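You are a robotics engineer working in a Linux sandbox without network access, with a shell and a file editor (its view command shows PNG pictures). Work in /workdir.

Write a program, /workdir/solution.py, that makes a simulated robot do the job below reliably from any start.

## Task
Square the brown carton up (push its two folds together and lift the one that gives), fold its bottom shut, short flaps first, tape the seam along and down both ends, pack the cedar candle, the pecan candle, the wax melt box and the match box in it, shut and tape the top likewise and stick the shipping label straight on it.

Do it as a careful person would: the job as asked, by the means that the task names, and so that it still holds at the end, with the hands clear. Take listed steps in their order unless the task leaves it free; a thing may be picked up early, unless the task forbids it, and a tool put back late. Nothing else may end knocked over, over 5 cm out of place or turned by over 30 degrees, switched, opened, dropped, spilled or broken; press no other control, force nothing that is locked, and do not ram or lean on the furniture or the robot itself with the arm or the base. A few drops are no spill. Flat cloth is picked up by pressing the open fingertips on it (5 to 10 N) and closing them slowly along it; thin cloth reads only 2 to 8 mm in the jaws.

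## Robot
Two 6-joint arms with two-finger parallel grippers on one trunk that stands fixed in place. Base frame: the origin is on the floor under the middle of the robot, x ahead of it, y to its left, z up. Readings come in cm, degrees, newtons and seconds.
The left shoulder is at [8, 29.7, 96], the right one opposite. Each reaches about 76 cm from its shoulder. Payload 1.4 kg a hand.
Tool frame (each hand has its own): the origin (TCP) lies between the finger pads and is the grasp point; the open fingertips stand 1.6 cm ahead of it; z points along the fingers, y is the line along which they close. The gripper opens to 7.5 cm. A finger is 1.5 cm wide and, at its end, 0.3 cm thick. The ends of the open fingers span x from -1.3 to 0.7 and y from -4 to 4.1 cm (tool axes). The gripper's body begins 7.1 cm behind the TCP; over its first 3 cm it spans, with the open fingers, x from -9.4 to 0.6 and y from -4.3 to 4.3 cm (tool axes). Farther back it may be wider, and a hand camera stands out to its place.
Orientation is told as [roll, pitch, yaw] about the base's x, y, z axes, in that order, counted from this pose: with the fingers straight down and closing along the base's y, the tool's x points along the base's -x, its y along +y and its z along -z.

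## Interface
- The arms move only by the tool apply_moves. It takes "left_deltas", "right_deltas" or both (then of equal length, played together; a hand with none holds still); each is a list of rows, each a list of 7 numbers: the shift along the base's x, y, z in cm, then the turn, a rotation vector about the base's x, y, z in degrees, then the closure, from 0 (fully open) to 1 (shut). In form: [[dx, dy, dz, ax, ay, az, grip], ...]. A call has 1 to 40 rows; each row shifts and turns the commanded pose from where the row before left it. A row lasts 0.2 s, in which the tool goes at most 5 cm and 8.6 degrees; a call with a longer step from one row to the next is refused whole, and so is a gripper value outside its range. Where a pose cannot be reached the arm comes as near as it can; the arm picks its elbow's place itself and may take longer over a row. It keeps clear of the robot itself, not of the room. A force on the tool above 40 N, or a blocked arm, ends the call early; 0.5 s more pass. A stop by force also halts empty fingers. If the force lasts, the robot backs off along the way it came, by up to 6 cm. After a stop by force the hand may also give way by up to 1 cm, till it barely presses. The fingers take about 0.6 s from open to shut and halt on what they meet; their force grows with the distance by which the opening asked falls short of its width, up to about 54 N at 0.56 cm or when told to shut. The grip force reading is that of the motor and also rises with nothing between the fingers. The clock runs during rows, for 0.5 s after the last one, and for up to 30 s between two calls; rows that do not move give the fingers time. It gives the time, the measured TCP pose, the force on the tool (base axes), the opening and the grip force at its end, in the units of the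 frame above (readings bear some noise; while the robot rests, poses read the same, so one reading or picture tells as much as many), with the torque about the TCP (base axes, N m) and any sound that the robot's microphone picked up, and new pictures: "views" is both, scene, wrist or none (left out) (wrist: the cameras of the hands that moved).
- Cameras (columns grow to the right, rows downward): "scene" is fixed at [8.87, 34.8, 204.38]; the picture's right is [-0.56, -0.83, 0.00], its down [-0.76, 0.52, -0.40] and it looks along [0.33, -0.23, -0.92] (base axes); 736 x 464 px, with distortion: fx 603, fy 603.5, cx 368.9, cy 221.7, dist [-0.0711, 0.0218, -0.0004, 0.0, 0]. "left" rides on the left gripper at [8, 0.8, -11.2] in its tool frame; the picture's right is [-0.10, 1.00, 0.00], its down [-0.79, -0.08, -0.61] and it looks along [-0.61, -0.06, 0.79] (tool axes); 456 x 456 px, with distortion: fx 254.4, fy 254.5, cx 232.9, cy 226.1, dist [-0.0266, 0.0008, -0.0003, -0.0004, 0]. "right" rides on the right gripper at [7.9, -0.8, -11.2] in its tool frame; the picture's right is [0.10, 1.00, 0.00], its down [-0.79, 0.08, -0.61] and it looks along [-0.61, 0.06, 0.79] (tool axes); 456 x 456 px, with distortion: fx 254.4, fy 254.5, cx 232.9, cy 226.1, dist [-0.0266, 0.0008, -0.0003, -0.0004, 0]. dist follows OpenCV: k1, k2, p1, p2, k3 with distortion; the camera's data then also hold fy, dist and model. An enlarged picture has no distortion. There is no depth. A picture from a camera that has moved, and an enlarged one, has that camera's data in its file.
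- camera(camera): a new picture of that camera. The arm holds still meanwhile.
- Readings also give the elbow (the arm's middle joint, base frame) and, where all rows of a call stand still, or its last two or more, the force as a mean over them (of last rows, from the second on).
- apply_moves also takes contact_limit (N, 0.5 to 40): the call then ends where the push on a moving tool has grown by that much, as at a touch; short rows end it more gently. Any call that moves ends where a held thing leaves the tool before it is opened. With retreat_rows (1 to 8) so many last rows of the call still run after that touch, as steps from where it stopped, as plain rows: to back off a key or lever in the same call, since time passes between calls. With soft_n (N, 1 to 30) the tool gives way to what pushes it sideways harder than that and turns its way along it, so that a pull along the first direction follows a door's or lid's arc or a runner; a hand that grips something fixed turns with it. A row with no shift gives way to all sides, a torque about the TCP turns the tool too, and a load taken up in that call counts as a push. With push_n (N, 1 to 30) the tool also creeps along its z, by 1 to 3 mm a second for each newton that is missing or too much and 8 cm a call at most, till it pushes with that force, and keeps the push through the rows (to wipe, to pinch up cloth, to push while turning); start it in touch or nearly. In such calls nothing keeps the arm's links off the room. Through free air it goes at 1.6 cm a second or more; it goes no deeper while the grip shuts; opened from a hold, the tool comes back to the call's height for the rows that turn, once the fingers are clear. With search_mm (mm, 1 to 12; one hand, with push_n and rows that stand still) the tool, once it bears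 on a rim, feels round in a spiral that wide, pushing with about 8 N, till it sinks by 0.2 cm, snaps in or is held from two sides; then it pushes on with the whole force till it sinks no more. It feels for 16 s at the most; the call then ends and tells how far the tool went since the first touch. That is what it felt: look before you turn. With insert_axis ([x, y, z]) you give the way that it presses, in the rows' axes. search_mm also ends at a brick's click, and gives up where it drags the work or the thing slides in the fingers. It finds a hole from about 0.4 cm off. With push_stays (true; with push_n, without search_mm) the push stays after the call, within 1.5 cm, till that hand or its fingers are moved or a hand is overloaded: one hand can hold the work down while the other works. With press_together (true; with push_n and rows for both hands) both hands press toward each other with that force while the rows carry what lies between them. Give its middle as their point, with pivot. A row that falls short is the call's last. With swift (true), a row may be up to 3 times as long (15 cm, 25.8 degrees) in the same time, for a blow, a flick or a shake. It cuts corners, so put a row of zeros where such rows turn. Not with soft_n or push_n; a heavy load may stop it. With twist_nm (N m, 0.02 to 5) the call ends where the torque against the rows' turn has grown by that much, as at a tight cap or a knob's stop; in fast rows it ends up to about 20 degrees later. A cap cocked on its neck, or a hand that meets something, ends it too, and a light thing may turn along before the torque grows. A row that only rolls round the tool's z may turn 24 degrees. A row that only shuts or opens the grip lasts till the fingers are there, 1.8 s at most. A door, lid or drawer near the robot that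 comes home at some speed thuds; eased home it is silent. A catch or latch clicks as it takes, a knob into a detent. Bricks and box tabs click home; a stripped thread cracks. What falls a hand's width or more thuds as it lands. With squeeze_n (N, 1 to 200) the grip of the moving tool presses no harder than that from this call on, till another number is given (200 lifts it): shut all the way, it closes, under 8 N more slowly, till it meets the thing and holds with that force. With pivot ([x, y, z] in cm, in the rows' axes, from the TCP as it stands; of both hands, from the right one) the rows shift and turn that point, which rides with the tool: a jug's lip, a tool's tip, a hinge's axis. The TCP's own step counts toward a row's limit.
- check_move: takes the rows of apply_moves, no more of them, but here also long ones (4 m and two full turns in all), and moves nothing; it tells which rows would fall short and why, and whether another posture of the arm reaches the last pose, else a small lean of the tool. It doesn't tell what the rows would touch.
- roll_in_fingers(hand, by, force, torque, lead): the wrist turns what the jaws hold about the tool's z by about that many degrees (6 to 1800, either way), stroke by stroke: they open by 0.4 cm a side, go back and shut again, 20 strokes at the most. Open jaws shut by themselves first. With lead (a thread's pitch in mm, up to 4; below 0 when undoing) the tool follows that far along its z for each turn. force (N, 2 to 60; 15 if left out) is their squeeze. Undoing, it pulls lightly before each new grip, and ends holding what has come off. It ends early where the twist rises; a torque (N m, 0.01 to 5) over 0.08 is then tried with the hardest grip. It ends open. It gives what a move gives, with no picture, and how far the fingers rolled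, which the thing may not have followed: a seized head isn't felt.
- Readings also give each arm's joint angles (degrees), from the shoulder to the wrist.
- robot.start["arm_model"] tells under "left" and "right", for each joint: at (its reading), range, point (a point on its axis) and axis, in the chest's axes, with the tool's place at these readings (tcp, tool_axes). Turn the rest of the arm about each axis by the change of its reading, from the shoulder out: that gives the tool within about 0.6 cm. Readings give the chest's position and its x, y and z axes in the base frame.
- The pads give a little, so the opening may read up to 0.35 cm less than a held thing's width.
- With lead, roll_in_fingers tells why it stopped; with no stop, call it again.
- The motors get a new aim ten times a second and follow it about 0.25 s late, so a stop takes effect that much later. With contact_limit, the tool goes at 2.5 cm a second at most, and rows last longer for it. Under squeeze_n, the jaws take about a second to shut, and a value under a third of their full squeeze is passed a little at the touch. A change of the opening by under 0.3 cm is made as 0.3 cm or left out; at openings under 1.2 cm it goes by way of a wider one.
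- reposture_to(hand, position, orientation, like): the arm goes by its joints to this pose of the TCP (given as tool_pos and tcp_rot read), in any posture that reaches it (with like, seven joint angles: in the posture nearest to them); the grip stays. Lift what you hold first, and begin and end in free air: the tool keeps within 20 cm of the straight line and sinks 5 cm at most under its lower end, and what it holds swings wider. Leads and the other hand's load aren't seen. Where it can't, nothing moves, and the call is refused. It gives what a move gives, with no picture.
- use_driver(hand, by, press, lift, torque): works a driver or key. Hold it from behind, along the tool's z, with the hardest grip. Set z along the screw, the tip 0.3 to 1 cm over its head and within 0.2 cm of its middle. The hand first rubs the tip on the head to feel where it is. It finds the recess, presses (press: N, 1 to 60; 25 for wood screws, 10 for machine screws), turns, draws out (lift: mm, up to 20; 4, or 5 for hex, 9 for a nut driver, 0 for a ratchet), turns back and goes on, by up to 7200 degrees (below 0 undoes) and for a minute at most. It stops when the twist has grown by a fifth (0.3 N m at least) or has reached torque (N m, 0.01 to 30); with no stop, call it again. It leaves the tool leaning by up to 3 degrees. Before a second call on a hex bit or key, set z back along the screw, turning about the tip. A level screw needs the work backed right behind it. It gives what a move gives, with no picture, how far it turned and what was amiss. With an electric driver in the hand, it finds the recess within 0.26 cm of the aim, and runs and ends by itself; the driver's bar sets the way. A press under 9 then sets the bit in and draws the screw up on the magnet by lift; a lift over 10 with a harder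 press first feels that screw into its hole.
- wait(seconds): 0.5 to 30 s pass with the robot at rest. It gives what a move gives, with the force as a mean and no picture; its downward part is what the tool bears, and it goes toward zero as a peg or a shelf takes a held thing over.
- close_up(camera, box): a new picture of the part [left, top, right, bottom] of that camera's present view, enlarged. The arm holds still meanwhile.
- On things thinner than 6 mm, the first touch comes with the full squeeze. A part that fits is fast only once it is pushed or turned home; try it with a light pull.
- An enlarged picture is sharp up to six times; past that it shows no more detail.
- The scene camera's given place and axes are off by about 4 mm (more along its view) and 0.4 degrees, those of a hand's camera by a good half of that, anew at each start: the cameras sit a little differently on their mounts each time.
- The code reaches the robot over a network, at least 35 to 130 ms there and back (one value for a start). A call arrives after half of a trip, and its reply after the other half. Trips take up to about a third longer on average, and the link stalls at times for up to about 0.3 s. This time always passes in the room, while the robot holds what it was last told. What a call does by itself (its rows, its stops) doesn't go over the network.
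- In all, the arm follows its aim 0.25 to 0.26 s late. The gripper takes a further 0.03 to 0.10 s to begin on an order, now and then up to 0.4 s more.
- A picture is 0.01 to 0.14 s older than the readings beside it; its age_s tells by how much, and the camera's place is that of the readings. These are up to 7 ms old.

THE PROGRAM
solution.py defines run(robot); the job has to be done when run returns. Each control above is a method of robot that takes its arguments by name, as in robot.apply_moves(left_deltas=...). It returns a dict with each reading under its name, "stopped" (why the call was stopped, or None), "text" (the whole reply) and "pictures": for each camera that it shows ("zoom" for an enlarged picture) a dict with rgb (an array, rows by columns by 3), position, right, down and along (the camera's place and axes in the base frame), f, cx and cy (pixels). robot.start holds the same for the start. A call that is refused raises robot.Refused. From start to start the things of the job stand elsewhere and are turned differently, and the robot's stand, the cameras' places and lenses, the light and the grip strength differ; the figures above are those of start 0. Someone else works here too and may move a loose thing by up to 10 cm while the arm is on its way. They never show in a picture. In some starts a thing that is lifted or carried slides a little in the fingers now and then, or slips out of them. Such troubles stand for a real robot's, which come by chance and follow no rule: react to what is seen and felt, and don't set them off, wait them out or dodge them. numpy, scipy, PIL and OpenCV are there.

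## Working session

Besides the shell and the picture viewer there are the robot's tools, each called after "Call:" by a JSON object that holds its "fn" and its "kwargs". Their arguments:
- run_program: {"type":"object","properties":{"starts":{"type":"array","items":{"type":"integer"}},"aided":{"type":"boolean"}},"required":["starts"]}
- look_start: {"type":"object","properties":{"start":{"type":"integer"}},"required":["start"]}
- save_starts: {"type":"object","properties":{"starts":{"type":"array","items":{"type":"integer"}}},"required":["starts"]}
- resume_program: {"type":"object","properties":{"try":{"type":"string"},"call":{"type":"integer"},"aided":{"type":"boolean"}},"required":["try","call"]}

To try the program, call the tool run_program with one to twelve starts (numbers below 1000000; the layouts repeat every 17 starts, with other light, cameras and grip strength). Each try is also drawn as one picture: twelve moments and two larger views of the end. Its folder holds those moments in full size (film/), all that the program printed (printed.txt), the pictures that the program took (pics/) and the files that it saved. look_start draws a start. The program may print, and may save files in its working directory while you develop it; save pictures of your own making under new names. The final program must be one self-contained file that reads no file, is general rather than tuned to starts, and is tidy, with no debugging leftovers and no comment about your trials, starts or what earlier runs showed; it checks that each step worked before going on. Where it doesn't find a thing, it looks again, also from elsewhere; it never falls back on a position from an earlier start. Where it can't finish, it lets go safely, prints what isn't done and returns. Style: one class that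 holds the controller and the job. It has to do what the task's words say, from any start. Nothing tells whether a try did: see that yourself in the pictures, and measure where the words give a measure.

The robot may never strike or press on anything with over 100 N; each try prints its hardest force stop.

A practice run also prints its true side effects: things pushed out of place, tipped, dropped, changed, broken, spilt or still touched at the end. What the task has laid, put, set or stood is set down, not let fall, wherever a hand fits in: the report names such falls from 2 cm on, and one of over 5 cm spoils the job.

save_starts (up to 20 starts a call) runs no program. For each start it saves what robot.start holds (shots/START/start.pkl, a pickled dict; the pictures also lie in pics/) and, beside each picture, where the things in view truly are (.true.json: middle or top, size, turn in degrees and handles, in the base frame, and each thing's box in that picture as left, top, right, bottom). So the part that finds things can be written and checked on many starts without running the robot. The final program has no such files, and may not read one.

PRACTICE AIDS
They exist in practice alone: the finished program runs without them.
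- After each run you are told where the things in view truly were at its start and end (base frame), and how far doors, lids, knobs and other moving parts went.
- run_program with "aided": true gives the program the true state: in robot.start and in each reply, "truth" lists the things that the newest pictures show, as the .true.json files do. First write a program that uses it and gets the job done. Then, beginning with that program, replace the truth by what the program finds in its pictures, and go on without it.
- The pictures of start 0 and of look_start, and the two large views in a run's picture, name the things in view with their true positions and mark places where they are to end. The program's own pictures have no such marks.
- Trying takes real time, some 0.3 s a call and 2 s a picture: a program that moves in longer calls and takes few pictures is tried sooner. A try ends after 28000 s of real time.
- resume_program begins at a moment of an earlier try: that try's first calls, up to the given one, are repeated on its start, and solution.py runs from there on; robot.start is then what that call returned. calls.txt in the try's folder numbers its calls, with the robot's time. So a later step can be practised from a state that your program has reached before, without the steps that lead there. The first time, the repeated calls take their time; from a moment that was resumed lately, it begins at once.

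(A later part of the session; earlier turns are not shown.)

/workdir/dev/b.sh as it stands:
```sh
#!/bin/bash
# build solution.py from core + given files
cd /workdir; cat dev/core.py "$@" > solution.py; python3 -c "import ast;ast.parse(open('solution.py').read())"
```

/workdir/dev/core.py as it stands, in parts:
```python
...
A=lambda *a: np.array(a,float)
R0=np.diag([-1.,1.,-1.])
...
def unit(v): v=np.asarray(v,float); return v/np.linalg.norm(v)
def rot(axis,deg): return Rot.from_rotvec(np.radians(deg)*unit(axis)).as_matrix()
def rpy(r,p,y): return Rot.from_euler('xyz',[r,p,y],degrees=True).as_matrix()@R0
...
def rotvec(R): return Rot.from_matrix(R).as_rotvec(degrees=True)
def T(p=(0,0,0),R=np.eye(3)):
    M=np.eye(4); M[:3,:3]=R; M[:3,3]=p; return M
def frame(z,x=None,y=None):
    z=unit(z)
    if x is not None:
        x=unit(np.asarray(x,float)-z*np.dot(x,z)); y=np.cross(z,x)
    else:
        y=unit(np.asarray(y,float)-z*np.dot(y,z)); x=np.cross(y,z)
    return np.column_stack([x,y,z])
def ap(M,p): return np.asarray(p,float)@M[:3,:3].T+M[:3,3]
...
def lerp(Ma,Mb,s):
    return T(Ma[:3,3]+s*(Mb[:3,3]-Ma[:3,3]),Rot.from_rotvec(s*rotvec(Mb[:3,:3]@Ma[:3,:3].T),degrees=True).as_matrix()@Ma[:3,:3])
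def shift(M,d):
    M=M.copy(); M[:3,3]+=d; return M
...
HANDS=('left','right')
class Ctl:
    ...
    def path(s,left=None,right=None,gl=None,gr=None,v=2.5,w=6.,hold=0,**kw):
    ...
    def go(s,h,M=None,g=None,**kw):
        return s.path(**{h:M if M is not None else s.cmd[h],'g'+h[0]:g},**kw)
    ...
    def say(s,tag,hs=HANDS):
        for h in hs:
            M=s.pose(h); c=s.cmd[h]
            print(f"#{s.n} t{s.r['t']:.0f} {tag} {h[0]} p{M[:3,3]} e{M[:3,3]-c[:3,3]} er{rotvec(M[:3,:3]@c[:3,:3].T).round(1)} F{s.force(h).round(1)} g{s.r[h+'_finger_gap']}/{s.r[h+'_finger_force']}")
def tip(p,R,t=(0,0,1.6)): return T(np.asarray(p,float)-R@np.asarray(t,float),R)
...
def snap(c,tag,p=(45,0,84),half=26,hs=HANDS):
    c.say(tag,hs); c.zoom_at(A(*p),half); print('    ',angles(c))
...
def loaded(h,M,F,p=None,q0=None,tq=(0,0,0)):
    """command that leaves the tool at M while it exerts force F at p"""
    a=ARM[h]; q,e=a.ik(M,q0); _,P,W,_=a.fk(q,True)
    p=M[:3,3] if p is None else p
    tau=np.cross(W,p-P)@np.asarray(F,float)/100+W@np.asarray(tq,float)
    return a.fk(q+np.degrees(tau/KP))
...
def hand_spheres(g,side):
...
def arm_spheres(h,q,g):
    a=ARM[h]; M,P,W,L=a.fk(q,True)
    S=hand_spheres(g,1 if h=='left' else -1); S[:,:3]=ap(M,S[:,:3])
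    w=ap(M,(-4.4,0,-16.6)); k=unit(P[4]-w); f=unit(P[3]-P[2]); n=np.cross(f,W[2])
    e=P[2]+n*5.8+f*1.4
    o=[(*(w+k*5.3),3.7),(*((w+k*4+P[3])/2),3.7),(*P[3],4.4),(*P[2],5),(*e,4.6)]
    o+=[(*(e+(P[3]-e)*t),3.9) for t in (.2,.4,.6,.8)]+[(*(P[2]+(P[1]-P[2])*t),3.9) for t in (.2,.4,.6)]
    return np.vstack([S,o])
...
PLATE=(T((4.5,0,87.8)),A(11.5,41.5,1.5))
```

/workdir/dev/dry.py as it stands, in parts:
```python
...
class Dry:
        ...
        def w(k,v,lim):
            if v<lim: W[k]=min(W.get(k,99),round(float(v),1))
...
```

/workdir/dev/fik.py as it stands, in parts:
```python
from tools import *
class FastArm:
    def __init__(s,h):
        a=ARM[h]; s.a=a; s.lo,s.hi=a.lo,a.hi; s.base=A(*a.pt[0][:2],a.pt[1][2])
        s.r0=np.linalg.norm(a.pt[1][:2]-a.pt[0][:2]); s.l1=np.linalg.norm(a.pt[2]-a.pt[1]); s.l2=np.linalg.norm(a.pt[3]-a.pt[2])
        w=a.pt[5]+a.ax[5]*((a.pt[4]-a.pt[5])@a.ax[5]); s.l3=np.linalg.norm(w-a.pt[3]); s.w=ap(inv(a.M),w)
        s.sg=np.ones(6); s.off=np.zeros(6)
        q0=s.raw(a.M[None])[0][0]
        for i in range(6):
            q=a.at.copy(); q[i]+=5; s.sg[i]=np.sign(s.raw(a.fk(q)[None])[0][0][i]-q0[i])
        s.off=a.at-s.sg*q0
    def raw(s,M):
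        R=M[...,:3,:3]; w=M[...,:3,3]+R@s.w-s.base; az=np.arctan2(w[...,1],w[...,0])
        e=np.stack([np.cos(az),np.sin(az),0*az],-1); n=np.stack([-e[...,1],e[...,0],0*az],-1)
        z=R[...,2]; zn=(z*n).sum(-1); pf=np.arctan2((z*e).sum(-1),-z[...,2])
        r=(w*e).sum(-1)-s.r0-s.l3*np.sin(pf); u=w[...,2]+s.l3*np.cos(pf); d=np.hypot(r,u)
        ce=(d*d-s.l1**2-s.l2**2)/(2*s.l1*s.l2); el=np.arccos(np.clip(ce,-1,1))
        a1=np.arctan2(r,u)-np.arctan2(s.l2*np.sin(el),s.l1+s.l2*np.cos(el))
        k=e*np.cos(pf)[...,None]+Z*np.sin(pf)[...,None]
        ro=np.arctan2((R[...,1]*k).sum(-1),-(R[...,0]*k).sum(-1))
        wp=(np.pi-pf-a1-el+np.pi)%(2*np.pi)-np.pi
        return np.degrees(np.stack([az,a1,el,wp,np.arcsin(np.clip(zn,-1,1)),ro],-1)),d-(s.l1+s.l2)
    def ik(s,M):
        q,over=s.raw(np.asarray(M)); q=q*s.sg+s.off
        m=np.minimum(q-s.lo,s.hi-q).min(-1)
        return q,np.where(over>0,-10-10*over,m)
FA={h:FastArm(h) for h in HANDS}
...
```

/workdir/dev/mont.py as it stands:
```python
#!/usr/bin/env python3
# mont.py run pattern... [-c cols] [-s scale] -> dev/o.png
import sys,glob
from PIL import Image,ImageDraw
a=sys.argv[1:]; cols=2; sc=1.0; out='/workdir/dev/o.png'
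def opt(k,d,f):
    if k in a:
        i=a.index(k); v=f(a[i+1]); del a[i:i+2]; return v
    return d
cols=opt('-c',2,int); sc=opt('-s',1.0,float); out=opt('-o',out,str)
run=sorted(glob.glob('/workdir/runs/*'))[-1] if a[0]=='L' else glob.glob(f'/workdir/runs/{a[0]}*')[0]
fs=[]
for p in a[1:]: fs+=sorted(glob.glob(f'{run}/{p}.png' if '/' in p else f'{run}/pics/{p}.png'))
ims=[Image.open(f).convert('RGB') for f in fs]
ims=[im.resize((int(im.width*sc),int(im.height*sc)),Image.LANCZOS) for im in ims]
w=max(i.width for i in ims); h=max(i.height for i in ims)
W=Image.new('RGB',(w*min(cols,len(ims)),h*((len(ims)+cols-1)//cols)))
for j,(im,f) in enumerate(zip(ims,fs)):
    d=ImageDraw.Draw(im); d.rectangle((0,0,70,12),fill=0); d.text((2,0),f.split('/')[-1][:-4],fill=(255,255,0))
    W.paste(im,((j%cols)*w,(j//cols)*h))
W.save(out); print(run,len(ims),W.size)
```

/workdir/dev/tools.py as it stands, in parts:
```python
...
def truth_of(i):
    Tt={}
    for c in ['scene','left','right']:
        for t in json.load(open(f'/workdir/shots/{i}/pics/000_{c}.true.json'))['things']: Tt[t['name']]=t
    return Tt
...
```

```bash
cd /workdir/dev; python3 -c "
from tools import *
for i in range(17):
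    T_=truth_of(i); g=lambda n,k='centre': (T_[n][k][:2],round(T_[n].get('yaw',0))) if n in T_ else None
    print(i,'C',g('brown carton') or g('brown carton inside','top'),'G',g('red tape gun'),'L',g('shipping label'),'T',g('order tray') or [g(n)[0] for n in ('cedar candle','pecan candle') if n in T_])
"
cat > srch.py <<'E'
from fik import *
# gun frame: origin roller centre, gx toward head, gy roll side, gz up as it lies
def grasp(phi,s,rev=False):
    R=rot(Y,-phi)@(rot(Z,180) if rev else np.eye(3))@R0
    return T((-s,3.3,0),R)
def gunpose(p,t,g):
    g=np.radians(g); gx=-Z*np.cos(g)+t*np.sin(g); gy=-(t*np.cos(g)+Z*np.sin(g))
    return T(p,np.column_stack([gx,gy,np.cross(gx,gy)]))
def seq(c,t,top,g0,gm,g1,g2):
    P=[(-11.9,-4,g0),(-11.9,0,g0),(-10.5,1.3,g0),(-5,1.3,(g0+gm)/2),(0,1.3,gm),(5,1.3,gm),(10.5,1.3,(gm+g1)/2),(11.9,0,g1),(11.9,-6,g1),(11.9,-7,(g1+g2)/2),(12.5,-7,g2)]
    return np.array([gunpose(A(*c,top)+t*a+Z*b,t,g) for a,b,g in P])
if __name__=='__main__':
  for top in (87,94.2):
    for rev in (False,True):
      print('top',top,'rev',rev)
      for phi in (-30,0,20,40,55,70):
        best=[]
        for s in (19,):
          G=grasp(phi,s,rev)
          for psi in range(0,360,15):
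            t=rot(Z,psi)@X; row=[]
            S=np.array([seq((0,0),t,top,10,gm,-50,-25) for gm in (-55,-25,10)])@G
            for cx in (30,35,40,45,50):
              for cy in (-10,0,10):
                M=S.copy(); M[...,0,3]+=cx; M[...,1,3]+=cy
                q,m=FA['left'].ik(M); jump=np.abs(np.diff(q,axis=1)).max((1,2))
                row.append(np.where(jump<100,m.min(1),-99).max())
            row=np.array(row); best.append((int((row>3).sum()),round(row.max()),psi))
        print('  phi',phi,sorted(best)[::-1][:6])
E
python3 srch.py
```

```text
0 C ([46.5, 7.2], -90) G None L ([50.9, -29.5], -90) T ([53.5, 30.0], -90)
1 C ([36.5, 2.2], -90) G None L ([40.9, -34.5], -90) T ([43.5, 25.0], -90)
2 C ([52.1, 3.2], -102) G ([53.8, 44.3], 1) L ([54.4, -29.1], -95) T [[63.1, 30.2], [55.4, 21.1]]
3 C ([42.9, 11.1], -95) G None L ([53.7, -23.6], -103) T [[62.6, 40.3], [54.7, 31.4]]
4 C ([44.7, 12.0], -99) G ([47.0, 54.2], 1) L ([48.6, -24.2], -85) T [[57.5, 39.5], [49.7, 30.5]]
5 C ([46.2, 3.0], -92) G None L ([49.3, -35.9], -118) T [[62.0, 29.4], [54.0, 20.6]]
6 C ([37.3, 6.3], -87) G None L ([45.6, -27.3], -60) T ([46.2, 29.8], -91)
7 C ([38.0, 6.0], -72) G None L ([40.5, -33.5], -77) T [[52.5, 34.5], [44.7, 25.5]]
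8 C ([39.0, -0.2], -97) G ([40.5, 42.6], 1) L ([34.3, -35.1], -109) T ([34.8, 23.0], -11)
9 C ([36.5, 6.6], -102) G None L ([39.3, -30.5], -116) T ([41.4, 30.0], -91)
10 C ([44.4, 3.2], -86) G ([54.9, 45.6], 7) L ([50.9, -29.9], -87) T ([55.5, 26.2], 171)
11 C ([39.1, 0.1], -81) G ([45.7, 43.5], 0) L ([41.3, -33.6], -62) T ([49.0, 25.1], -86)
12 C ([43.2, 10.8], -79) G None L ([47.6, -23.4], -68) T ([47.0, 36.5], 163)
13 C ([38.5, 8.9], -81) G ([44.7, 55.5], -1) L ([44.9, -26.5], -75) T [[49.5, 41.8], [43.0, 31.8]]
14 C ([37.9, 0.7], -86) G ([38.8, 43.7], 4) L ([34.1, -33.3], -94) T ([34.8, 24.2], 82)
15 C ([42.7, 1.0], -66) G None L ([46.9, -34.2], -81) T [[41.2, 21.8], [49.2, 30.6]]
16 C ([46.5, 17.2], -90) G None L ([50.9, -19.5], -90) T ([53.5, 40.0], -90)
top 87 rev False
  phi -30 [(0, -47, 0), (0, -52, 15), (0, -58, 240), (0, -58, 30), (0, -61, 345), (0, -67, 225)]
  phi 0 [(0, -99, 345), (0, -99, 330), (0, -99, 315), (0, -99, 300), (0, -99, 285), (0, -99, 270)]
  phi 20 [(0, -15, 90), (0, -22, 120), (0, -24, 105), (0, -25, 75), (0, -34, 0), (0, -39, 60)]
  phi 40 [(0, -25, 105), (0, -31, 90), (0, -38, 75), (0, -40, 120), (0, -40, 60), (0, -54, 45)]
  phi 55 [(0, -50, 105), (0, -50, 60), (0, -53, 90), (0, -53, 75), (0, -76, 120), (0, -87, 135)]
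  phi 70 [(0, -85, 225), (0, -86, 210), (0, -96, 135), (0, -99, 165), (0, -99, 150), (0, -99, 120)]
top 87 rev True
  phi -30 [(0, -6, 45), (0, -13, 60), (0, -14, 30), (0, -23, 75), (0, -27, 15), (0, -40, 90)]
  phi 0 [(15, 42, 45), (15, 31, 60), (14, 36, 30), (12, 20, 75), (7, 31, 15), (4, 10, 90)]
  phi 20 [(15, 43, 60), (14, 41, 45), (10, 42, 75), (8, 30, 30), (5, 36, 90), (2, 21, 15)]
  phi 40 [(9, 30, 60), (5, 30, 75), (5, 30, 45), (1, 23, 30), (1, 7, 90), (0, -36, 105)]
  phi 55 [(0, 2, 75), (0, -6, 60), (0, -7, 45), (0, -25, 90), (0, -59, 105), (0, -75, 30)]
  phi 70 [(0, -23, 75), (0, -30, 60), (0, -48, 45), (0, -54, 90), (0, -79, 105), (0, -98, 120)]
top 94.2 rev False
  phi -30 [(0, -47, 0), (0, -48, 240), (0, -49, 345), (0, -52, 15), (0, -57, 225), (0, -58, 30)]
  phi 0 [(0, -80, 225), (0, -98, 240), (0, -99, 345), (0, -99, 330), (0, -99, 315), (0, -99, 300)]
  phi 20 [(0, -15, 90), (0, -17, 105), (0, -26, 75), (0, -39, 60), (0, -45, 15), (0, -45, 0)]
  phi 40 [(0, -38, 75), (0, -40, 105), (0, -40, 60), (0, -43, 90), (0, -54, 45), (0, -61, 30)]
  phi 55 [(0, -59, 90), (0, -60, 75), (0, -80, 60), (0, -89, 105), (0, -99, 150), (0, -99, 135)]
  phi 70 [(0, -99, 150), (0, -99, 135), (0, -99, 120), (0, -99, 105), (0, -99, 90), (0, -99, 75)]
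top 94.2 rev True
  phi -30 [(1, 5, 45), (0, -1, 60), (0, -1, 30), (0, -9, 75), (0, -11, 15), (0, -18, 0)]
  phi 0 [(15, 52, 45), (15, 43, 60), (13, 36, 75), (12, 43, 30), (10, 30, 90), (8, 33, 15)]
  phi 20 [(12, 41, 45), (10, 39, 60), (9, 39, 75), (5, 32, 90), (5, 30, 30), (0, -12, 15)]
  phi 40 [(3, 9, 60), (2, 19, 45), (2, 7, 75), (0, -36, 30), (0, -39, 90), (0, -79, 105)]
  phi 55 [(0, -26, 60), (0, -33, 45), (0, -38, 75), (0, -72, 90), (0, -99, 270), (0, -99, 255)]
  phi 70 [(0, -42, 60), (0, -72, 75), (0, -82, 45), (0, -99, 270), (0, -99, 255), (0, -99, 240)]
```

```bash
cd /workdir; cat >> dev/core.py <<'E'
KPTS={'brown carton':('centre',(0,-7.42,0)),'brown carton back wall':('centre',(0,7.42,0)),'brown carton left wall':('centre',(10.68,0,0)),'brown carton right wall':('centre',(-10.68,0,0))}
for _e,_s in (('top',1),('bottom',-1)):
    for _n,_p in (('front',(0,-7.42,5.1)),('back',(0,7.42,5.1)),('left',(10.68,0,4.7)),('right',(-10.68,0,4.7))): KPTS[f'brown carton {_n} {_e} flap']=('pivot',(_p[0],_p[1],_s*_p[2]))
def Kof(c):
    tr=c.r.get('truth',[]); a=[];b=[]
    for t in tr:
        if t['name'] in KPTS: k,p=KPTS[t['name']]; a.append(p); b.append(t[k])
    a=np.array(a,float);b=np.array(b,float)
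    R=Rot.align_vectors(b-b.mean(0),a-a.mean(0))[0].as_matrix()
    return T(b.mean(0)-R@a.mean(0),R)
def angles(c):
    o=[]
    for t in c.r.get('truth',[]) or []:
        n=t['name']
        if 'now' in t and 'carton' in n: o.append(''.join(w[0] for w in n.split()[2:])+f"={t['now']:.0f}")
        elif n=='red tape gun': o.append(f"gun{t['centre']}y{t['yaw']:.0f}t{t['tilt']:.0f}")
    try:
        K=Kof(c); o.append(f" K{K[:3,3].round(1)} x{K[:3,0]} z{K[:3,2]}")
    except Exception: pass
    return ' '.join(' '.join(sorted(x for x in o if not x.endswith('f=0') and not x.endswith('f=-0'))).split()).replace('[ ','[')
def corners(K,h=(10.85,7.6,12.4)): return ap(K,np.array([[a,b,d] for a in(-1,1) for b in(-1,1) for d in(-1,1)])*h)
def carry(K0,K1,n=10,clear=2.5):
    o=[]
    for s in np.linspace(0,1,n+1):
        K=lerp(K0,K1,s); o.append(shift(K,Z*(76+clear-corners(K)[:,2].min())))
    return o
def upside(x,y,az,up=-1):
    kx=rot(Z,az)@X; kz=up*Z; return T((x,y,88.4 if up<0 else 81.5),np.column_stack([kx,np.cross(kz,kx),kz]))
E
cat > dev/e5.py <<'E'
def run(robot):
    c=Ctl(robot); dry=type(robot).__name__=='Dry'
    c.path(left=[shift(c.cmd['left'],(0,2,2)),tip((36,26,100),rpy(0,-35,-30))],right=[shift(c.cmd['right'],(0,-3,3)),tip((35,-28,100),rpy(0,-25,0))],gl=.55,gr=1)
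    snap(c,'free',(45,-3,84))
    K=Kof(c) if not dry else T((45.2,-5,83.6),np.column_stack([Y,Z,X]))
    G=T((0,7.42,-10.9),frame((-1,0,1),x=(1,0,1)))
    pre=K@G@T((0,0,-6))
    c.go('left',[shift(pre,(0,5,6)),pre],hold=1); c.say('pre',['left'])
    c.go('left',K@G,v=1.5,hold=1); snap(c,'at',(42,0,88),hs=['left'])
    c.go('left',g=1,hold=3); c.say('grip',['left'])
    K1=upside(46,-2,90)
    P=carry(K,K1)
    c.go('left',[k@G for k in P[:6]],hold=1,v=2,w=5); snap(c,'mid',(45,0,90),hs=['left'])
    c.go('left',[k@G for k in P[6:]],hold=1,v=2,w=5); snap(c,'end',(45,0,90),hs=['left'])
    c.go('left',shift(K1@G,(0,0,-.8)),v=.8,hold=1); snap(c,'down',(45,0,90),hs=['left'])
    c.go('left',g=.6,hold=2); c.go('left',c.cmd['left']@T((0,0,-8)),hold=1); snap(c,'rel',(45,0,90),hs=['left'])
    K=Kof(c) if not dry else K1
    def fp(s,a,r=5.5,out=.5):
        t=np.radians(a); p=ap(K,(s*(10.68-r*np.sin(t)+out*np.cos(t)),-2.5,-(4.7+r*np.cos(t)+out*np.sin(t))))
        return tip(p,rot(X,-s*np.interp(a,[0,90,130],[40,20,5]))@rot(Y,-18)@R0)
    c.path(left=[shift(fp(1,0,out=3),(0,0,5)),fp(1,0,out=3)],right=[shift(fp(-1,0,out=3),(0,0,5)),fp(-1,0,out=3)],gl=1,gr=1,hold=1); c.say('pre')
    cur=0
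    for a in (30,60,90,50,120,145,100):
        aa=np.linspace(cur,a,5)[1:]; cur=a
        c.path(left=[fp(1,x) for x in aa],right=[fp(-1,x) for x in aa],v=1,w=3,hold=2); snap(c,f'a{a}',(45,0,94),18)
    c.path(left=shift(c.cmd['left'],(0,4,10)),right=shift(c.cmd['right'],(0,-4,10)),hold=2); snap(c,'off',(45,0,94),18)
    c.robot.wait(seconds=30); snap(c,'wait',(45,0,94),18)
E
dev/b.sh dev/e5.py; python3 dev/dry.py 5
```

```text
call 1 {'l:j3': 0.0, 'l:REACH': np.float64(0.4)}
call 4 {'l:REACH': np.float64(11.1), 'l:j3': 0.0, 'l:plate': -4.1}
call 5 {'l:REACH': np.float64(9.2), 'l:plate': -3.7, 'l:j3': 0.0}
call 7 {'l:REACH': np.float64(4.3), 'l:plate': -2.6, 'l:j3': 0.0}
call 8 {'l:REACH': np.float64(2.8), 'l:plate': -1.4, 'l:j3': 0.0}
call 10 {'l:REACH': np.float64(3.4)}
call 12 {'l:REACH': np.float64(3.2)}
call 14 {'l:REACH': np.float64(2.2)}
call 15 {'l:REACH': np.float64(2.9), 'l:j3': 0.0}
call 17 {'l:REACH': np.float64(48.6), 'l:j3': 0.0, 'l:pecan candle': -4.6, 'l:tray': -5.0, 'l:table': -17.8, 'l:j1': 0.0, 'l:wax melt box': 0.3, 'l:match box': -0.2}
call 18 {'l:REACH': np.float64(43.3), 'l:pecan candle': -4.6, 'l:wax melt box': 0.5, 'l:tray': -5.0, 'l:table': -18.3, 'l:j1': 0.0}
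call 20 {'l:REACH': np.float64(43.3), 'l:tray': -0.9, 'l:table': -18.3, 'l:j1': 0.0}
call 22 {'l:REACH': np.float64(42.6), 'l:table': -18.2, 'l:j1': 0.0}
call 24 {'l:REACH': np.float64(43.3), 'l:table': -18.3, 'l:j1': 0.0, 'l:tray': 0.8}
call 26 {'l:REACH': np.float64(42.9), 'l:table': -18.3, 'l:j1': 0.0}
call 28 {'l:REACH': np.float64(38.3), 'l:table': -17.5, 'l:j1': 0.0}
call 30 {'l:REACH': np.float64(40.5), 'l:table': -17.9, 'l:j1': 0.0}
call 32 {'l:REACH': np.float64(49.2), 'l:table': -18.1, 'l:j1': 0.0} (35 calls)
```

Call:
{"fn": "resume_program", "kwargs": {"try": "014_start5", "call": 31, "aided": true}}

```text
start 5: the program ran to its end; ended at 116 s after 35 calls; force stops 0; side effects: none; picture: runs/015_start5/film.png
truly, at the start (base frame, cm): brown carton middle [46.2, 3.0, 76.2], turned -92.0 degrees; cedar candle middle [62.0, 29.4, 78.3], turned -91.0 degrees; brown carton inside top [41.7, 3.2, 83.6], turned -92.0 degrees; pecan candle middle [54.0, 20.6, 78.3], turned -91.0 degrees; wax melt box middle [62.0, 20.4, 77.8], turned -91.0 degrees; match box middle [54.0, 29.7, 77.5], turned -91.0 degrees; shipping label middle [49.3, -35.9, 83.5], turned -118.0 degrees; brown carton back bottom flap middle [36.8, -11.1, 77.1], turned to 0.0 degrees (shut 90.0, open 0.0); brown carton back wall middle [45.6, -11.5, 77.1], turned to 178.0 degrees (shut 90.0, open 0.0); brown carton front bottom flap middle [37.5, 3.4, 76.2], turned to 0.0 degrees (shut 90.0, open 0.0); brown carton left bottom flap middle [38.0, 6.6, 76.8], turned to 0.0 degrees (shut 90.0, open 0.0); brown carton left wall middle [46.3, 6.3, 76.8], turned to 2.0 degrees (shut 90.0, open 0.0); brown carton back top flap middle [54.3, -11.8, 77.1], turned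 to 0.0 degrees (shut 90.0, open 0.0); brown carton front top flap middle [55.0, 2.6, 76.2], turned to 0.0 degrees (shut 90.0, open 0.0); brown carton left top flap middle [54.7, 5.9, 76.8], turned to 0.0 degrees (shut 90.0, open 0.0); teal t-shirt middle [49.1, 63.9, 79.1], its own corners (two of the hem, then the upper outer ends) [[45.9, 62.8, 76.9], [48.5, 62.2, 76.1], [54.9, 55.3, 76.1], [46.4, 73.9, 76.2]], the middle of its top edge [53.4, 65.6, 76.2], 21% lying open
truly, at the end (base frame, cm): brown carton middle [59.7, 4.5, 76.2], turned -98.0 degrees; cedar candle middle [62.3, 29.7, 78.3], turned -93.0 degrees; brown carton inside top [55.3, 5.1, 83.6], turned -98.0 degrees; pecan candle middle [54.0, 21.2, 78.3], turned -93.0 degrees; wax melt box middle [61.9, 20.7, 77.8], turned -93.0 degrees; match box middle [54.3, 30.3, 77.5], turned -93.0 degrees; shipping label middle [49.3, -35.9, 83.5], turned -118.0 degrees; brown carton back bottom flap middle [49.7, -3.4, 87.6], turned to 1.6 degrees (shut 90.0, open 0.0); brown carton right bottom flap middle [49.2, -9.4, 81.8], turned to 0.8 degrees (shut 90.0, open 0.0); brown carton left bottom flap middle [52.3, 11.5, 82.0], turned to 2.4 degrees (shut 90.0, open 0.0); brown carton front bottom flap middle [51.0, 5.7, 76.2], turned to 0.3 degrees (shut 90.0, open 0.0); brown carton back wall middle [58.3, -4.7, 87.7], turned to 129.7 degrees (shut 90.0, open 0.0); brown carton right wall middle [57.5, -10.6, 81.8], turned to 50.3 degrees (shut 90.0, open 0.0); brown carton left wall middle [60.6, 10.4, 82.1], turned to 50.3 degrees (shut 90.0, open 0.0); label feeder middle [51.6, -37.1, 79.7], turned -118.0 degrees; brown carton back top flap middle [67.0, -6.0, 87.7], turned to 0.0 degrees (shut 90.0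, open 0.0)
truly, parts that move: brown carton back bottom flap turns from 90 (shut) to 0 (open) degrees: 0 at the start, 0 to 2.7 on the way, 1.6 at the end; brown carton back wall turns from 90 (shut) to 0 (open) degrees: 178 at the start, 59.6 to 178 on the way, 129.7 at the end; brown carton front bottom flap turns from 90 (shut) to 0 (open) degrees: 0 at the start, 0 to 0.3 on the way, 0.3 at the end; brown carton left bottom flap turns from 90 (shut) to 0 (open) degrees: 0 at the start, 0 to 2.4 on the way, 2.4 at the end; brown carton left wall turns from 90 (shut) to 0 (open) degrees: 2 at the start, 2 to 120.4 on the way, 50.3 at the end; brown carton back top flap turns from 90 (shut) to 0 (open) degrees: 0 at the start, 0 to 0 on the way, 0 at the end; brown carton front top flap turns from 90 (shut) to 0 (open) degrees: 0 at the start, 0 to 0.1 on the way, 0.1 at the end; brown carton left top flap turns from 90 (shut) to 0 (open) degrees: 0 at the start, 0 to 1.7 on the way, 1.4 at the end
21] z[1. -0.04 0.03] bw=128 ltf=1 lw=52
  STOP None [('left ', "row 2 (row 2: the arm can't take that pose from this posture; short by 0.4 cm and 1.0 degrees)")]
#12 down |l tip[51.2 -4.4 102.7] r[16 -44 -102] F[-2 1 -0] g0.0
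     K[45.4 -9.4 81.7] x[0.03 0.98 0.21] z[1. -0.04 0.03] bw=128 ltf=1 lw=52
  STOP None [('left ', "row 3 (row 3: the arm can't take that pose from this posture; short by 2.0 cm and 0.0 degrees)")]
#15 rel |l tip[50.7 -1.7 104 ] r[13 -43 -100] F[2 -1 -0] g3.0
     K[45.4 -9.4 81.7] x[0.03 0.98 0.21] z[1. -0.04 0.03] bw=128 ltf=1 lw=52
#17 pre |l tip[35.8 5 83.4] r[-42 -15 12] F[-1 -1 1] g0.0 |r tip[35.3 -21.9 76.6] r[42 -14 -13] F[0 1 1] g0.0
#18 a30 |l tip[35.9 0.4 82.1] r[-35 -16 10] F[-2 1 1] g0.0 |r tip[35.3 -16.6 77 ] r[36 -15 -11] F[-0 -0 -1] g0.0
     K[49.4 -6.6 81. ] x[0.33 0.91 0.25] z[0.94 -0.33 -0.03] bw=135 ltf=1 lw=45
#20 a60 |l tip[37.6 -1.7 81.4] r[-28 -17 9] F[-1 1 -1] g0.0 |r tip[37.3 -14.8 77.6] r[29 -17 -9] F[-1 -1 -1] g0.0
     K[52.1 -4.6 81.9] x[0.37 0.9 0.23] z[0.93 -0.38 0.01] bbf=1 bw=131 lw=49 rw=49
#22 a90 |l tip[39.9 -2.6 81.2] r[-20 -17 6] F[-3 3 0] g0.0 |r tip[40.4 -14.2 78.2] r[22 -18 -8] F[-1 -3 0] g0.0
     K[55.8 -3.4 82. ] x[0.34 0.91 0.22] z[0.94 -0.35 0.01] bbf=2 bw=130 lw=50 rbf=1 rw=50
#24 a50 |l tip[36.8 -1.5 80.9] r[-29 -16 8] F[2 -1 -1] g0.0 |r tip[36.7 -15 77.3] r[31 -15 -10] F[1 0 -1] g0.0
     K[55.9 -3. 82.2] x[0.31 0.93 0.21] z[0.94 -0.33 0.05] bbf=2 bw=131 lw=49 rbf=1 rw=49
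#26 a120 |l tip[42 -2.2 81.6] r[-8 -16 2] F[-5 4 2] g0.0 |r tip[43.5 -15.4 78.4] r[10 -19 -6] F[-1 -4 1] g0.0
     K[58.1 -1.5 82.3] x[0.19 0.96 0.2 ] z[0.98 -0.2 0.05] bbf=3 bw=130 lbf=1 lw=50 rw=50
#28 a145 |l tip[43.8 -1.6 81.9] r[-5 -17 0] F[-3 2 1] g0.0 |r tip[45.3 -15.9 78.3] r[6 -20 -3] F[-2 -1 1] g0.0
     K[59.5 -0.4 82.3] x[0.1 0.98 0.19] z[0.99 -0.11 0.05] bbf=2 bw=129 lbf=2 lw=51 rbf=1 rw=51
#30 a100 |l tip[41.3 -3 80.5] r[-16 -18 4] F[2 -0 -1] g0.0 |r tip[41.1 -13.6 77.9] r[17 -17 -5] F[2 2 -1] g0.0
     K[59. -0.1 82.3] x[0.13 0.97 0.2 ] z[0.99 -0.15 0.05] bbf=2 bw=130 lbf=2 lw=50 rbf=1 rw=50
#32 off |l tip[41.2 0.8 90 ] r[-16 -17 5] F[-1 -0 -2] g0.0 |r tip[40.7 -17.8 87.6] r[18 -17 -6] F[-1 1 -1] g0.0
     K[59. -0.1 82.3] x[0.13 0.97 0.2 ] z[0.99 -0.15 0.05] bbf=2 bw=130 lbf=2 lw=50 rbf=1 rw=50
#33 wait |l tip[41.2 0.8 90 ] r[-16 -17 5] F[-1 -0 -2] g0.0 |r tip[40.7 -17.8 87.6] r[18 -17 -6] F[-1 1 -1] g0.0
     K[59. -0.1 82.3] x[0.13 0.97 0.2 ] z[0.99 -0.15 0.05] bbf=2 bw=130 lbf=2 lw=50 rbf=1 rw=50
```

```bash
cd /workdir; head -12 runs/015_start5/printed.txt | cut -c1-220; dev/mont.py 015 '00*zoom' -c 3 -s 0.62
```

```text
#1 free |l tip[36.1 26.9 99.9] r[1 -35 -30] F[0 -1 -2] g3.4 |r tip[35.6 -27.7 100.1] r[1 -26 -1] F[0 1 -1] g0.0
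     K[45. -8.6 82.6] x[0.06 0.99 0.14] z[1. -0.06 -0.01] bw=117 lw=63 rw=63
  STOP None [('left ', 'row 22 (row 22: joint 4 at its end (1 is at the shoulder); short by 0.7 cm and 0.0 degrees)')]
#4 pre |l tip[31.3 -1.6 94.3] r[85 5 -139] F[0 2 2] g3.4
#5 at |l tip[35.2 -10.2 90.6] r[85 5 -139] F[-1 1 2] g3.4
     K[45.3 -9.5 82.2] x[0.08 0.97 0.21] z[1. -0.09 0.01] bw=128 lw=52 rw=52
#7 grip |l tip[35.3 -10.2 90.6] r[85 5 -139] F[-0 2 2] g0.0
#8 mid |l tip[43.8 -7.2 105.6] r[54 -27 -128] F[-1 1 -1] g0.0
     K[45.3 -9.8 81.6] x[0.06 0.98 0.18] z[1. -0.06 -0. ] bw=128 ltf=1 lw=52
  STOP None [('left ', "row 8 (row 8: the arm can't take that pose from this posture; short by 0.8 cm and 3.0 degrees)")]
#10 end |l tip[51.2 -4.8 103.9] r[19 -43 -105] F[-0 -1 -0] g0.0
     K[45.4 -9.4 81.7] x[0.03 0.98 0.21] z[1. -0.04 0.03] bw=128 ltf=1 lw=52Traceback (most recent call last):
  File "/workdir/dev/mont.py", line 16, in <module>
    w=max(i.width for i in ims); h=max(i.height for i in ims)
ValueError: max() iterable argument is empty
```

View /workdir/dev/o.png

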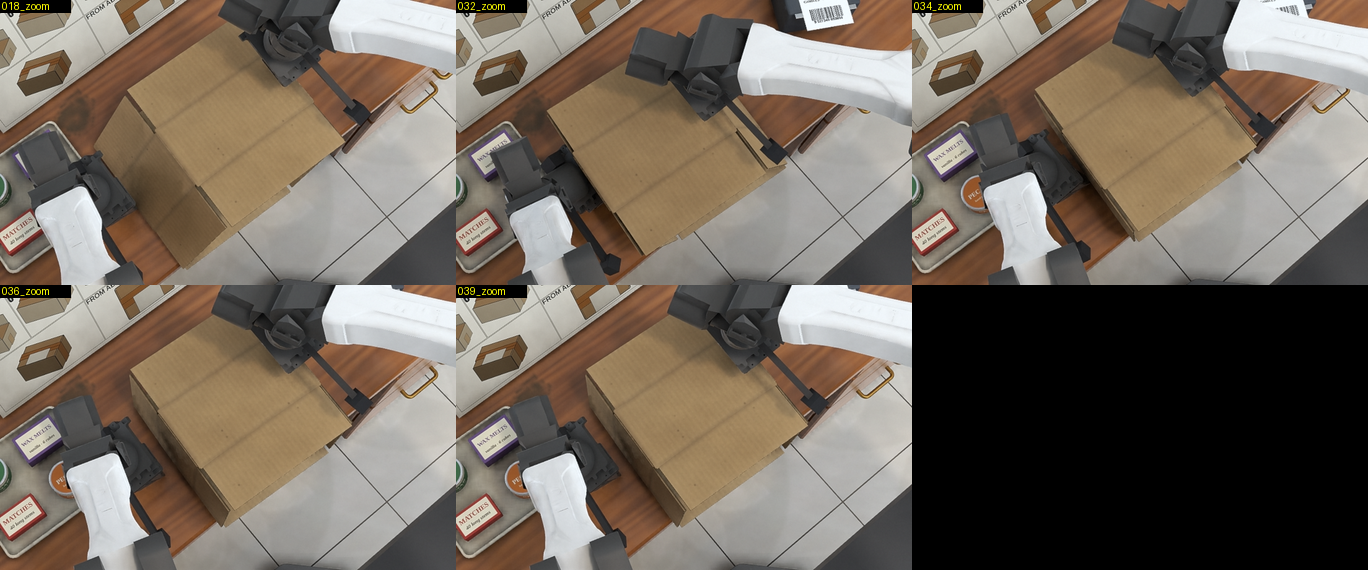

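```bash
cd /workdir; cat > dev/e6.py <<'E'
def run(robot):
    c=Ctl(robot); TH=170
    c.cmd={'left':tip((46.2,3.5,76.9),rpy(-54,-4,1)),'right':tip((45.4,-9.3,87.9),rpy(-18,-11,2))} if 0 else c.cmd
    c.path(left=shift(c.cmd['left'],(-.3,-7,0)),right=shift(c.cmd['right'],(-.3,-7,0)),v=1,hold=1); snap(c,'shift',(45,-8,82))
    f=c.truth['brown carton']; C=T((*f['centre'][:2],76),rot(Z,f['yaw']+90)); Rc=C[:3,:3]
    def pose(th,F,out=.4):
        t=np.radians(th); n=A(0,-np.sin(t),-np.cos(t)); p=ap(C,A(0,-10.5-13.3*np.cos(t),.35+13.3*np.sin(t))+out*n)
        d=Rc@unit(-n-1.5*Z)
        return loaded('right',tip(p,Rc@rot(X,np.interp(th,[120,150],[-18,10]))@rot(Y,-10)@R0),F*d,p)
    c.go('right',pose(122,8),v=.6,hold=1); snap(c,'hold',(45,-8,82))
    c.go('left',[shift(c.cmd['left'],(-2,7,6)),tip((36,26,98),rpy(0,-20,-20))],hold=1); snap(c,'left off',(45,-8,82))
    cur=122
    for th in (140,155,TH):
        c.go('right',[pose(a,6) for a in np.linspace(cur,th,5)[1:]],v=.8,hold=2); cur=th; snap(c,f'th{th}',(45,-8,82),hs=['right'])
    for th in (155,140,120,100):
        c.go('right',[pose(a,0) for a in np.linspace(cur,th,5)[1:]],v=.8,hold=5); cur=th; snap(c,f'back{th}',(45,-8,82),hs=['right'])
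    c.go('right',shift(c.cmd['right'],(0,-3,6)),hold=1); snap(c,'off',(45,-8,82),hs=[])
    for i in range(2): c.robot.wait(seconds=[3,30][i]); snap(c,'wait',(45,-8,82),hs=[])
E
dev/b.sh dev/e6.py; grep -n "" runs/014_start5/calls.txt | sed -n 24,27p
```

```text
24:24 34.4 s apply_moves
25:25 34.5 s close_up
26:26 36.9 s apply_moves
27:27 37.0 s close_up
```

Call:
{"fn": "resume_program", "kwargs": {"try": "014_start5", "call": 26, "aided": true}}

```text
start 5: the program ran to its end; ended at 102 s after 27 calls; force stops 0; side effects: none; picture: runs/016_start5/film.png
truly, at the start (base frame, cm): brown carton middle [46.2, 3.0, 76.2], turned -92.0 degrees; cedar candle middle [62.0, 29.4, 78.3], turned -91.0 degrees; brown carton inside top [41.7, 3.2, 83.6], turned -92.0 degrees; pecan candle middle [54.0, 20.6, 78.3], turned -91.0 degrees; wax melt box middle [62.0, 20.4, 77.8], turned -91.0 degrees; match box middle [54.0, 29.7, 77.5], turned -91.0 degrees; shipping label middle [49.3, -35.9, 83.5], turned -118.0 degrees; brown carton back bottom flap middle [36.8, -11.1, 77.1], turned to 0.0 degrees (shut 90.0, open 0.0); brown carton back wall middle [45.6, -11.5, 77.1], turned to 178.0 degrees (shut 90.0, open 0.0); brown carton front bottom flap middle [37.5, 3.4, 76.2], turned to 0.0 degrees (shut 90.0, open 0.0); brown carton left bottom flap middle [38.0, 6.6, 76.8], turned to 0.0 degrees (shut 90.0, open 0.0); brown carton left wall middle [46.3, 6.3, 76.8], turned to 2.0 degrees (shut 90.0, open 0.0); brown carton back top flap middle [54.3, -11.8, 77.1], turned to 0.0 degrees (shut 90.0, open 0.0); brown carton front top flap middle [55.0, 2.6, 76.2], turned to 0.0 degrees (shut 90.0, open 0.0); brown carton left top flap middle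 [54.7, 5.9, 76.8], turned to 0.0 degrees (shut 90.0, open 0.0); teal t-shirt middle [49.1, 63.9, 79.1], its own corners (two of the hem, then the upper outer ends) [[45.9, 62.8, 76.9], [48.5, 62.2, 76.1], [54.9, 55.3, 76.1], [46.4, 73.9, 76.2]], the middle of its top edge [53.4, 65.6, 76.2], 21% lying open
truly, at the end (base frame, cm): brown carton middle [43.2, 2.6, 76.2], turned -89.0 degrees; cedar candle middle [62.0, 29.4, 78.3], turned -91.0 degrees; pecan candle middle [54.0, 20.6, 78.3], turned -91.0 degrees; wax melt box middle [62.0, 20.4, 77.8], turned -91.0 degrees; match box middle [54.0, 29.7, 77.5], turned -91.0 degrees; shipping label middle [49.3, -35.9, 83.5], turned -118.0 degrees; brown carton right wall middle [43.4, -8.8, 83.6], turned to 83.8 degrees (shut 90.0, open 0.0); brown carton right top flap middle [51.8, -8.7, 83.5], turned to -0.0 degrees (shut 90.0, open 0.0); brown carton right bottom flap middle [35.0, -9.0, 83.5], turned to -0.0 degrees (shut 90.0, open 0.0); brown carton left bottom flap middle [34.6, 12.3, 83.6], turned to 0.0 degrees (shut 90.0, open 0.0); brown carton left wall middle [43.0, 12.5, 83.6], turned to 83.8 degrees (shut 90.0, open 0.0); brown carton back wall middle [43.2, 1.1, 91.0], turned to 96.2 degrees (shut 90.0, open 0.0); label feeder middle [51.6, -37.1, 79.7], turned -118.0 degrees; brown carton back top flap middle [51.9, 1.2, 91.0], turned to -0.1 degrees (shut 90.0, open 0.0); brown carton back bottom flap middle [34.4, 0.9, 91.0], turned to 0.0 degrees (shut 90.0, open 0.0); brown carton left top flap middle [51.3, 12.6, 83.6], turned to 1.2 degrees (shut 90.0, open 0.0)
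truly, parts that move: brown carton back bottom flap turns from 90 (shut) to 0 (open) degrees: 0 at the start, 0 to 0 on the way, 0 at the end; brown carton back wall turns from 90 (shut) to 0 (open) degrees: 178 at the start, 45 to 178 on the way, 96.2 at the end; brown carton front bottom flap turns from 90 (shut) to 0 (open) degrees: 0 at the start, 0 to 0.5 on the way, 0.5 at the end; brown carton left bottom flap turns from 90 (shut) to 0 (open) degrees: 0 at the start, 0 to 0 on the way, 0 at the end; brown carton left wall turns from 90 (shut) to 0 (open) degrees: 2 at the start, 2 to 135 on the way, 83.8 at the end; brown carton back top flap turns from 90 (shut) to 0 (open) degrees: 0 at the start, -0.1 to 0 on the way, -0.1 at the end; brown carton front top flap turns from 90 (shut) to 0 (open) degrees: 0 at the start, 0 to 0.2 on the way, 0.2 at the end; brown carton left top flap turns from 90 (shut) to 0 (open) degrees: 0 at the start, 0 to 2.1 on the way, 1.2 at the end
#1 shift |l tip[45.7 -1.8 76.9] r[-56 -3 2] F[-2 2 -0] g0.0 |r tip[44.9 -17 87.8] r[-18 -10 1] F[3 1 0] g0.0
     K[45. -8.2 84.3] x[0.06 0.95 -0.29] z[1. -0.07 -0.01] bw=57 ltf=1 lw=123
#4 hold |l tip[45.7 -1.7 76.9] r[-55 -2 2] F[-2 5 -0] g0.0 |r tip[44.2 -15.7 86.5] r[-17 -9 -1] F[-2 -7 3] g0.0
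     K[44.6 -8.6 83.2] x[0.08 0.98 -0.17] z[1. -0.08 0.02] bw=45 ltf=2 lw=135 rw=135
#6 left off |l tip[35.7 25.2 98 ] r[-4 -18 -19] F[-0 -2 -0] g0.0 |r tip[44.4 -13.1 86.1] r[-11 -9 -2] F[-2 -2 1] g0.0
     K[43.2 -2.9 83. ] x[-0.02 0.98 -0.19] z[1. 0.02 0.04] bw=65 ltf=1 lw=115 rw=115
#8 th140 |r tip[44.2 -11 83 ] r[1 -8 -5] F[2 2 1] g0.0
     K[43.1 0.2 82.3] x[-0.02 0.97 -0.25] z[1. 0.02 0. ] bw=55 lw=125 rw=125
#10 th155 |r tip[44.2 -9.8 81 ] r[10 -9 -6] F[-0 -1 1] g0.0
     K[43.2 2.3 83.1] x[-0.03 0.99 -0.12] z[1. 0.03 -0.01] bw=75 rw=105
#12 th170 |r tip[44.5 -9.3 78 ] r[10 -9 -6] F[-0 -1 2] g0.0
     K[43.2 3.5 83.2] x[-0.03 0.99 -0.11] z[1. 0.03 -0.01] bw=76 rw=104
#14 back155 |r tip[44.5 -9.4 80.8] r[10 -9 -7] F[-1 0 -1] g0.0
     K[43.1 3.5 83.4] x[-0.02 1. -0.06] z[1. 0.02 -0.01] bw=83 rw=97
#16 back140 |r tip[44.7 -11.3 84.6] r[2 -10 -5] F[-2 -2 -1] g0.0
     K[43.2 2.3 83.6] x[-0.02 1. 0.02] z[1. 0.02 0. ] bw=93 rw=87
#18 back120 |r tip[44.6 -14.9 87.8] r[-16 -10 -1] F[-2 -1 -1] g0.0
     K[43.2 1.8 83.6] x[-0.02 1. 0.04] z[1. 0.02 0. ] bw=96 lw=84 rw=84
#20 back100 |r tip[44.1 -19.1 88.6] r[-17 -9 -1] F[3 2 0] g0.0
     K[43.2 1.7 83.6] x[-0.02 1. 0.03] z[1. 0.02 0.01] bw=96 lw=84 rw=84
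#22 off
     K[43.2 1.7 83.6] x[-0.02 1. 0.03] z[1. 0.02 0.01] bw=96 lw=84 rw=84
#23 wait
     K[43.2 1.7 83.6] x[-0.02 1. 0.03] z[1. 0.02 0.01] bw=96 lw=84 rw=84
#24 wait
     K[43.2 1.7 83.6] x[-0.02 1. 0.03] z[1. 0.02 0.01] bw=96 lw=84 rw=84
```

```bash
cd /workdir; python3 - <<'E'
s=open('dev/fik.py').read()
cls=s[s.index('class FastArm'):s.index("if __name__")]
cls=cls.replace("        return np.degrees(np.stack([az,a1,el,wp,np.arcsin(np.clip(zn,-1,1)),ro],-1)),d-(s.l1+s.l2)",
"""        up=lambda a: e*np.sin(a)[...,None]+Z*np.cos(a)[...,None]
        sh=s.base+e*s.r0; eb=sh+s.l1*up(a1); s.pts=(sh,eb,eb+s.l2*up(a1+el),w+s.base,up(a1+el-np.pi/2))
        return np.degrees(np.stack([az,a1,el,wp,np.arcsin(np.clip(zn,-1,1)),ro],-1)),d-(s.l1+s.l2)""")
add='''
def spheres(h,M,g):
    M=np.asarray(M); q,m=FA[h].ik(M); sh,eb,j4,w,n=FA[h].pts
    H=hand_spheres(g,1 if h=='left' else -1); P=np.einsum('...ij,kj->...ki',M[...,:3,:3],H[:,:3])+M[...,None,:3,3]
    f=(j4-eb)/25.2; e=eb+n*5.8+f*1.4; k=np.cross(np.cross(Z,w-sh),w-j4); k=k/np.linalg.norm(k,axis=-1,keepdims=True)*-1
    o=[(w+k*5.3,3.7),((w+k*4+j4)/2,3.7),(j4,4.4),(eb,5),(e,4.6)]+[(e+(j4-e)*t,3.9) for t in (.2,.4,.6,.8)]+[(eb+(sh-eb)*t,3.9) for t in (.2,.4,.6)]
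    P=np.concatenate([P,np.stack([p for p,_ in o],-2)],-2); r=np.r_[H[:,3],[r for _,r in o]]
    return np.concatenate([P,np.broadcast_to(r[:,None],P.shape[:-1]+(1,))],-1),q,m
def gaps(S,box):
    M,half=box; d=np.abs((S[...,:3]-M[:3,3])@M[:3,:3])-half
    return np.linalg.norm(np.maximum(d,0),axis=-1)+np.minimum(d.max(-1),0)-S[...,3]
def dense(P,v=4,w=12):
    o=[P[0]]
    for a,b in zip(P,P[1:]):
        n=max(1,int(np.ceil(max(np.linalg.norm(a[:3,3]-b[:3,3])/v,np.linalg.norm(rotvec(b[:3,:3]@a[:3,:3].T))/w)))); o+=[lerp(a,b,k/n) for k in range(1,n+1)]
    return np.array(o)
def rate(h,P,g=0,O={}):
    S,q,m=spheres(h,dense(P),g); o={'joint':m.min()/4,'plate':gaps(S[:,:-3],PLATE).min()-1.5,'table':(S[:,18:,2]-S[:,18:,3])[:,np.r_[0:0,18:S.shape[1]-18]].min()-76}
    if len(q)>1: o['jump']=(45-np.abs(np.diff(q,axis=0)).max())/4
    for k,b in O.items(): o[k]=gaps(S,b).min()
    k=min(o,key=o.get); return round(float(o[k]),1),k
'''
open('dev/core.py','a').write(cls+add)
E
cd dev; cat > t.py <<'E'
from tools import *
M=tip((45,5,90),rpy(10,-30,20))
for h in HANDS:
    S,q,m=spheres(h,M,2); print(np.abs(S-arm_spheres(h,q,2)).max(1)[-12:], len(S))
K=T((43.2,1.7,83.6),np.column_stack([Y,Z,X]))
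for h,s in (('left',1),('right',-1)):
  for a in (15,25,35,45):
    G=T((2*s,7.42,-10.9),frame((-s*np.cos(np.radians(a)),0,np.sin(np.radians(a))),x=(0,0,1)))
    print(h,a,rate(h,[K@G@T((0,0,-5)),K@G],3),[rate(h,[k@G for k in carry(K,upside(x,y,az))]) for x,y,az in((46,-2,90),(42,0,90),(42,0,160),(42,0,20))])
E
python3 t.py
```

```text
[0.01 0.   0.   0.   0.   0.   0.   0.   0.   0.   0.   0.  ] 59
[0.01 0.   0.   0.   0.   0.   0.   0.   0.   0.   0.   0.  ] 59
left 15 (-10.7, 'joint') [(-5.0, 'joint'), (-5.0, 'joint'), (-5.0, 'joint'), (-47.8, 'joint')]
left 25 (-13.4, 'joint') [(-5.6, 'joint'), (-5.6, 'joint'), (-5.6, 'joint'), (-45.8, 'joint')]
left 35 (-14.3, 'joint') [(-5.7, 'joint'), (-5.7, 'joint'), (-5.7, 'joint'), (-42.9, 'joint')]
left 45 (-12.7, 'joint') [(-10.0, 'joint'), (-5.0, 'joint'), (-5.0, 'joint'), (-39.4, 'joint')]
right 15 (-9.1, 'joint') [(-3.8, 'joint'), (-3.8, 'joint'), (-47.7, 'joint'), (-3.8, 'joint')]
right 25 (-10.6, 'joint') [(-4.1, 'joint'), (-4.1, 'joint'), (-45.8, 'joint'), (-4.1, 'joint')]
right 35 (-10.6, 'joint') [(-4.0, 'joint'), (-4.0, 'joint'), (-42.9, 'joint'), (-4.0, 'joint')]
right 45 (-9.1, 'joint') [(-7.8, 'joint'), (-3.3, 'joint'), (-39.4, 'joint'), (-3.3, 'joint')]
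```

```bash
cd /workdir/dev; cat > t.py <<'E'
from tools import *
for roll in (0,90):
  print('roll',roll,' reachable outward pitch range by TCP radius (from the j1 axis) and height')
  print('z\\r '+''.join(f'{r:>10}' for r in range(25,75,5)))
  for z in (77,80,84,88,92,96,100,104,108,114):
    row=''
    for r in range(25,75,5):
        ps=np.arange(-60,150,2); M=np.array([T((6+r,30,z),rot(Y,-p)@rot(Z,roll)@R0) for p in ps]); ok=ps[FA['left'].ik(M)[1]>2]
        row+=f'{ok.min():>5}..{ok.max():<3}' if len(ok) else ' '*10
    print(f'{z:>3} '+row)
E
python3 t.py
```

```text
roll 0  reachable outward pitch range by TCP radius (from the j1 axis) and height
z\r         25        30        35        40        45        50        55        60        65        70
 77   -48..44   -38..58   -28..64   -20..68    -8..74     4..78    16..84    28..92    40..100   54..116
 80   -46..46   -36..60   -26..66   -18..72    -8..76     4..80    16..86    28..92    40..102   54..120
 84   -40..50   -32..62   -22..72   -14..76    -4..80     6..84    18..90    30..96    42..104   54..126
 88   -34..58   -26..66   -18..78   -10..82    -2..84    10..88    20..94    32..98    44..106   56..132
 92   -26..66   -18..72   -12..86    -4..88     4..90    12..92    24..98    34..102   46..108   58..136
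 96   -16..76   -10..80    -6..92     2..94     8..94    18..98    28..102   38..106   50..112   62..140
100    -6..86    -2..88     2..100    8..100   14..100   22..102   32..106   42..110   54..116   66..128
104     4..96     6..98    10..106   14..106   20..106   28..108   38..110   48..114   58..120   70..132
108    14..106   16..108   18..112   22..112   26..112   34..112   44..116   52..118   62..124   74..146
114    28..120   28..126   30..122   32..120   38..120   44..120   54..122   62..126   72..132   84..148
roll 90  reachable outward pitch range by TCP radius (from the j1 axis) and height
z\r         25        30        35        40        45        50        55        60        65        70
 77   -50..36   -42..52   -34..58   -26..62   -16..68    -6..74     6..82    18..90    30..106   44..104
 80   -48..38   -38..52   -30..60   -22..66   -14..72    -6..76     6..84    18..92    30..104   44..108
 84   -42..42   -34..54   -26..66   -20..70   -12..76    -2..80     8..86    20..94    32..104   46..114
 88   -34..50   -28..58   -22..72   -14..76    -8..80     0..84    10..90    22..96    34..106   48..120
 92   -26..58   -20..64   -16..78   -10..80    -4..84     4..88    14..94    26..100   36..108   50..124
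 96   -16..68   -12..72    -8..86    -4..86     2..90     8..92    18..98    28..104   40..112   52..128
100    -6..76    -4..80    -2..92     2..92     8..94    14..98    22..102   32..108   44..116   56..130
104     4..86     4..88     6..98    10..98    14..100   20..102   28..106   38..112   48..120   60..132
108    14..96    12..98    14..106   16..104   20..106   26..108   34..112   44..116   54..126   66..134
114    26..110   24..116   24..114   26..114   30..114   34..116   44..120   52..124   62..136   74..136
```

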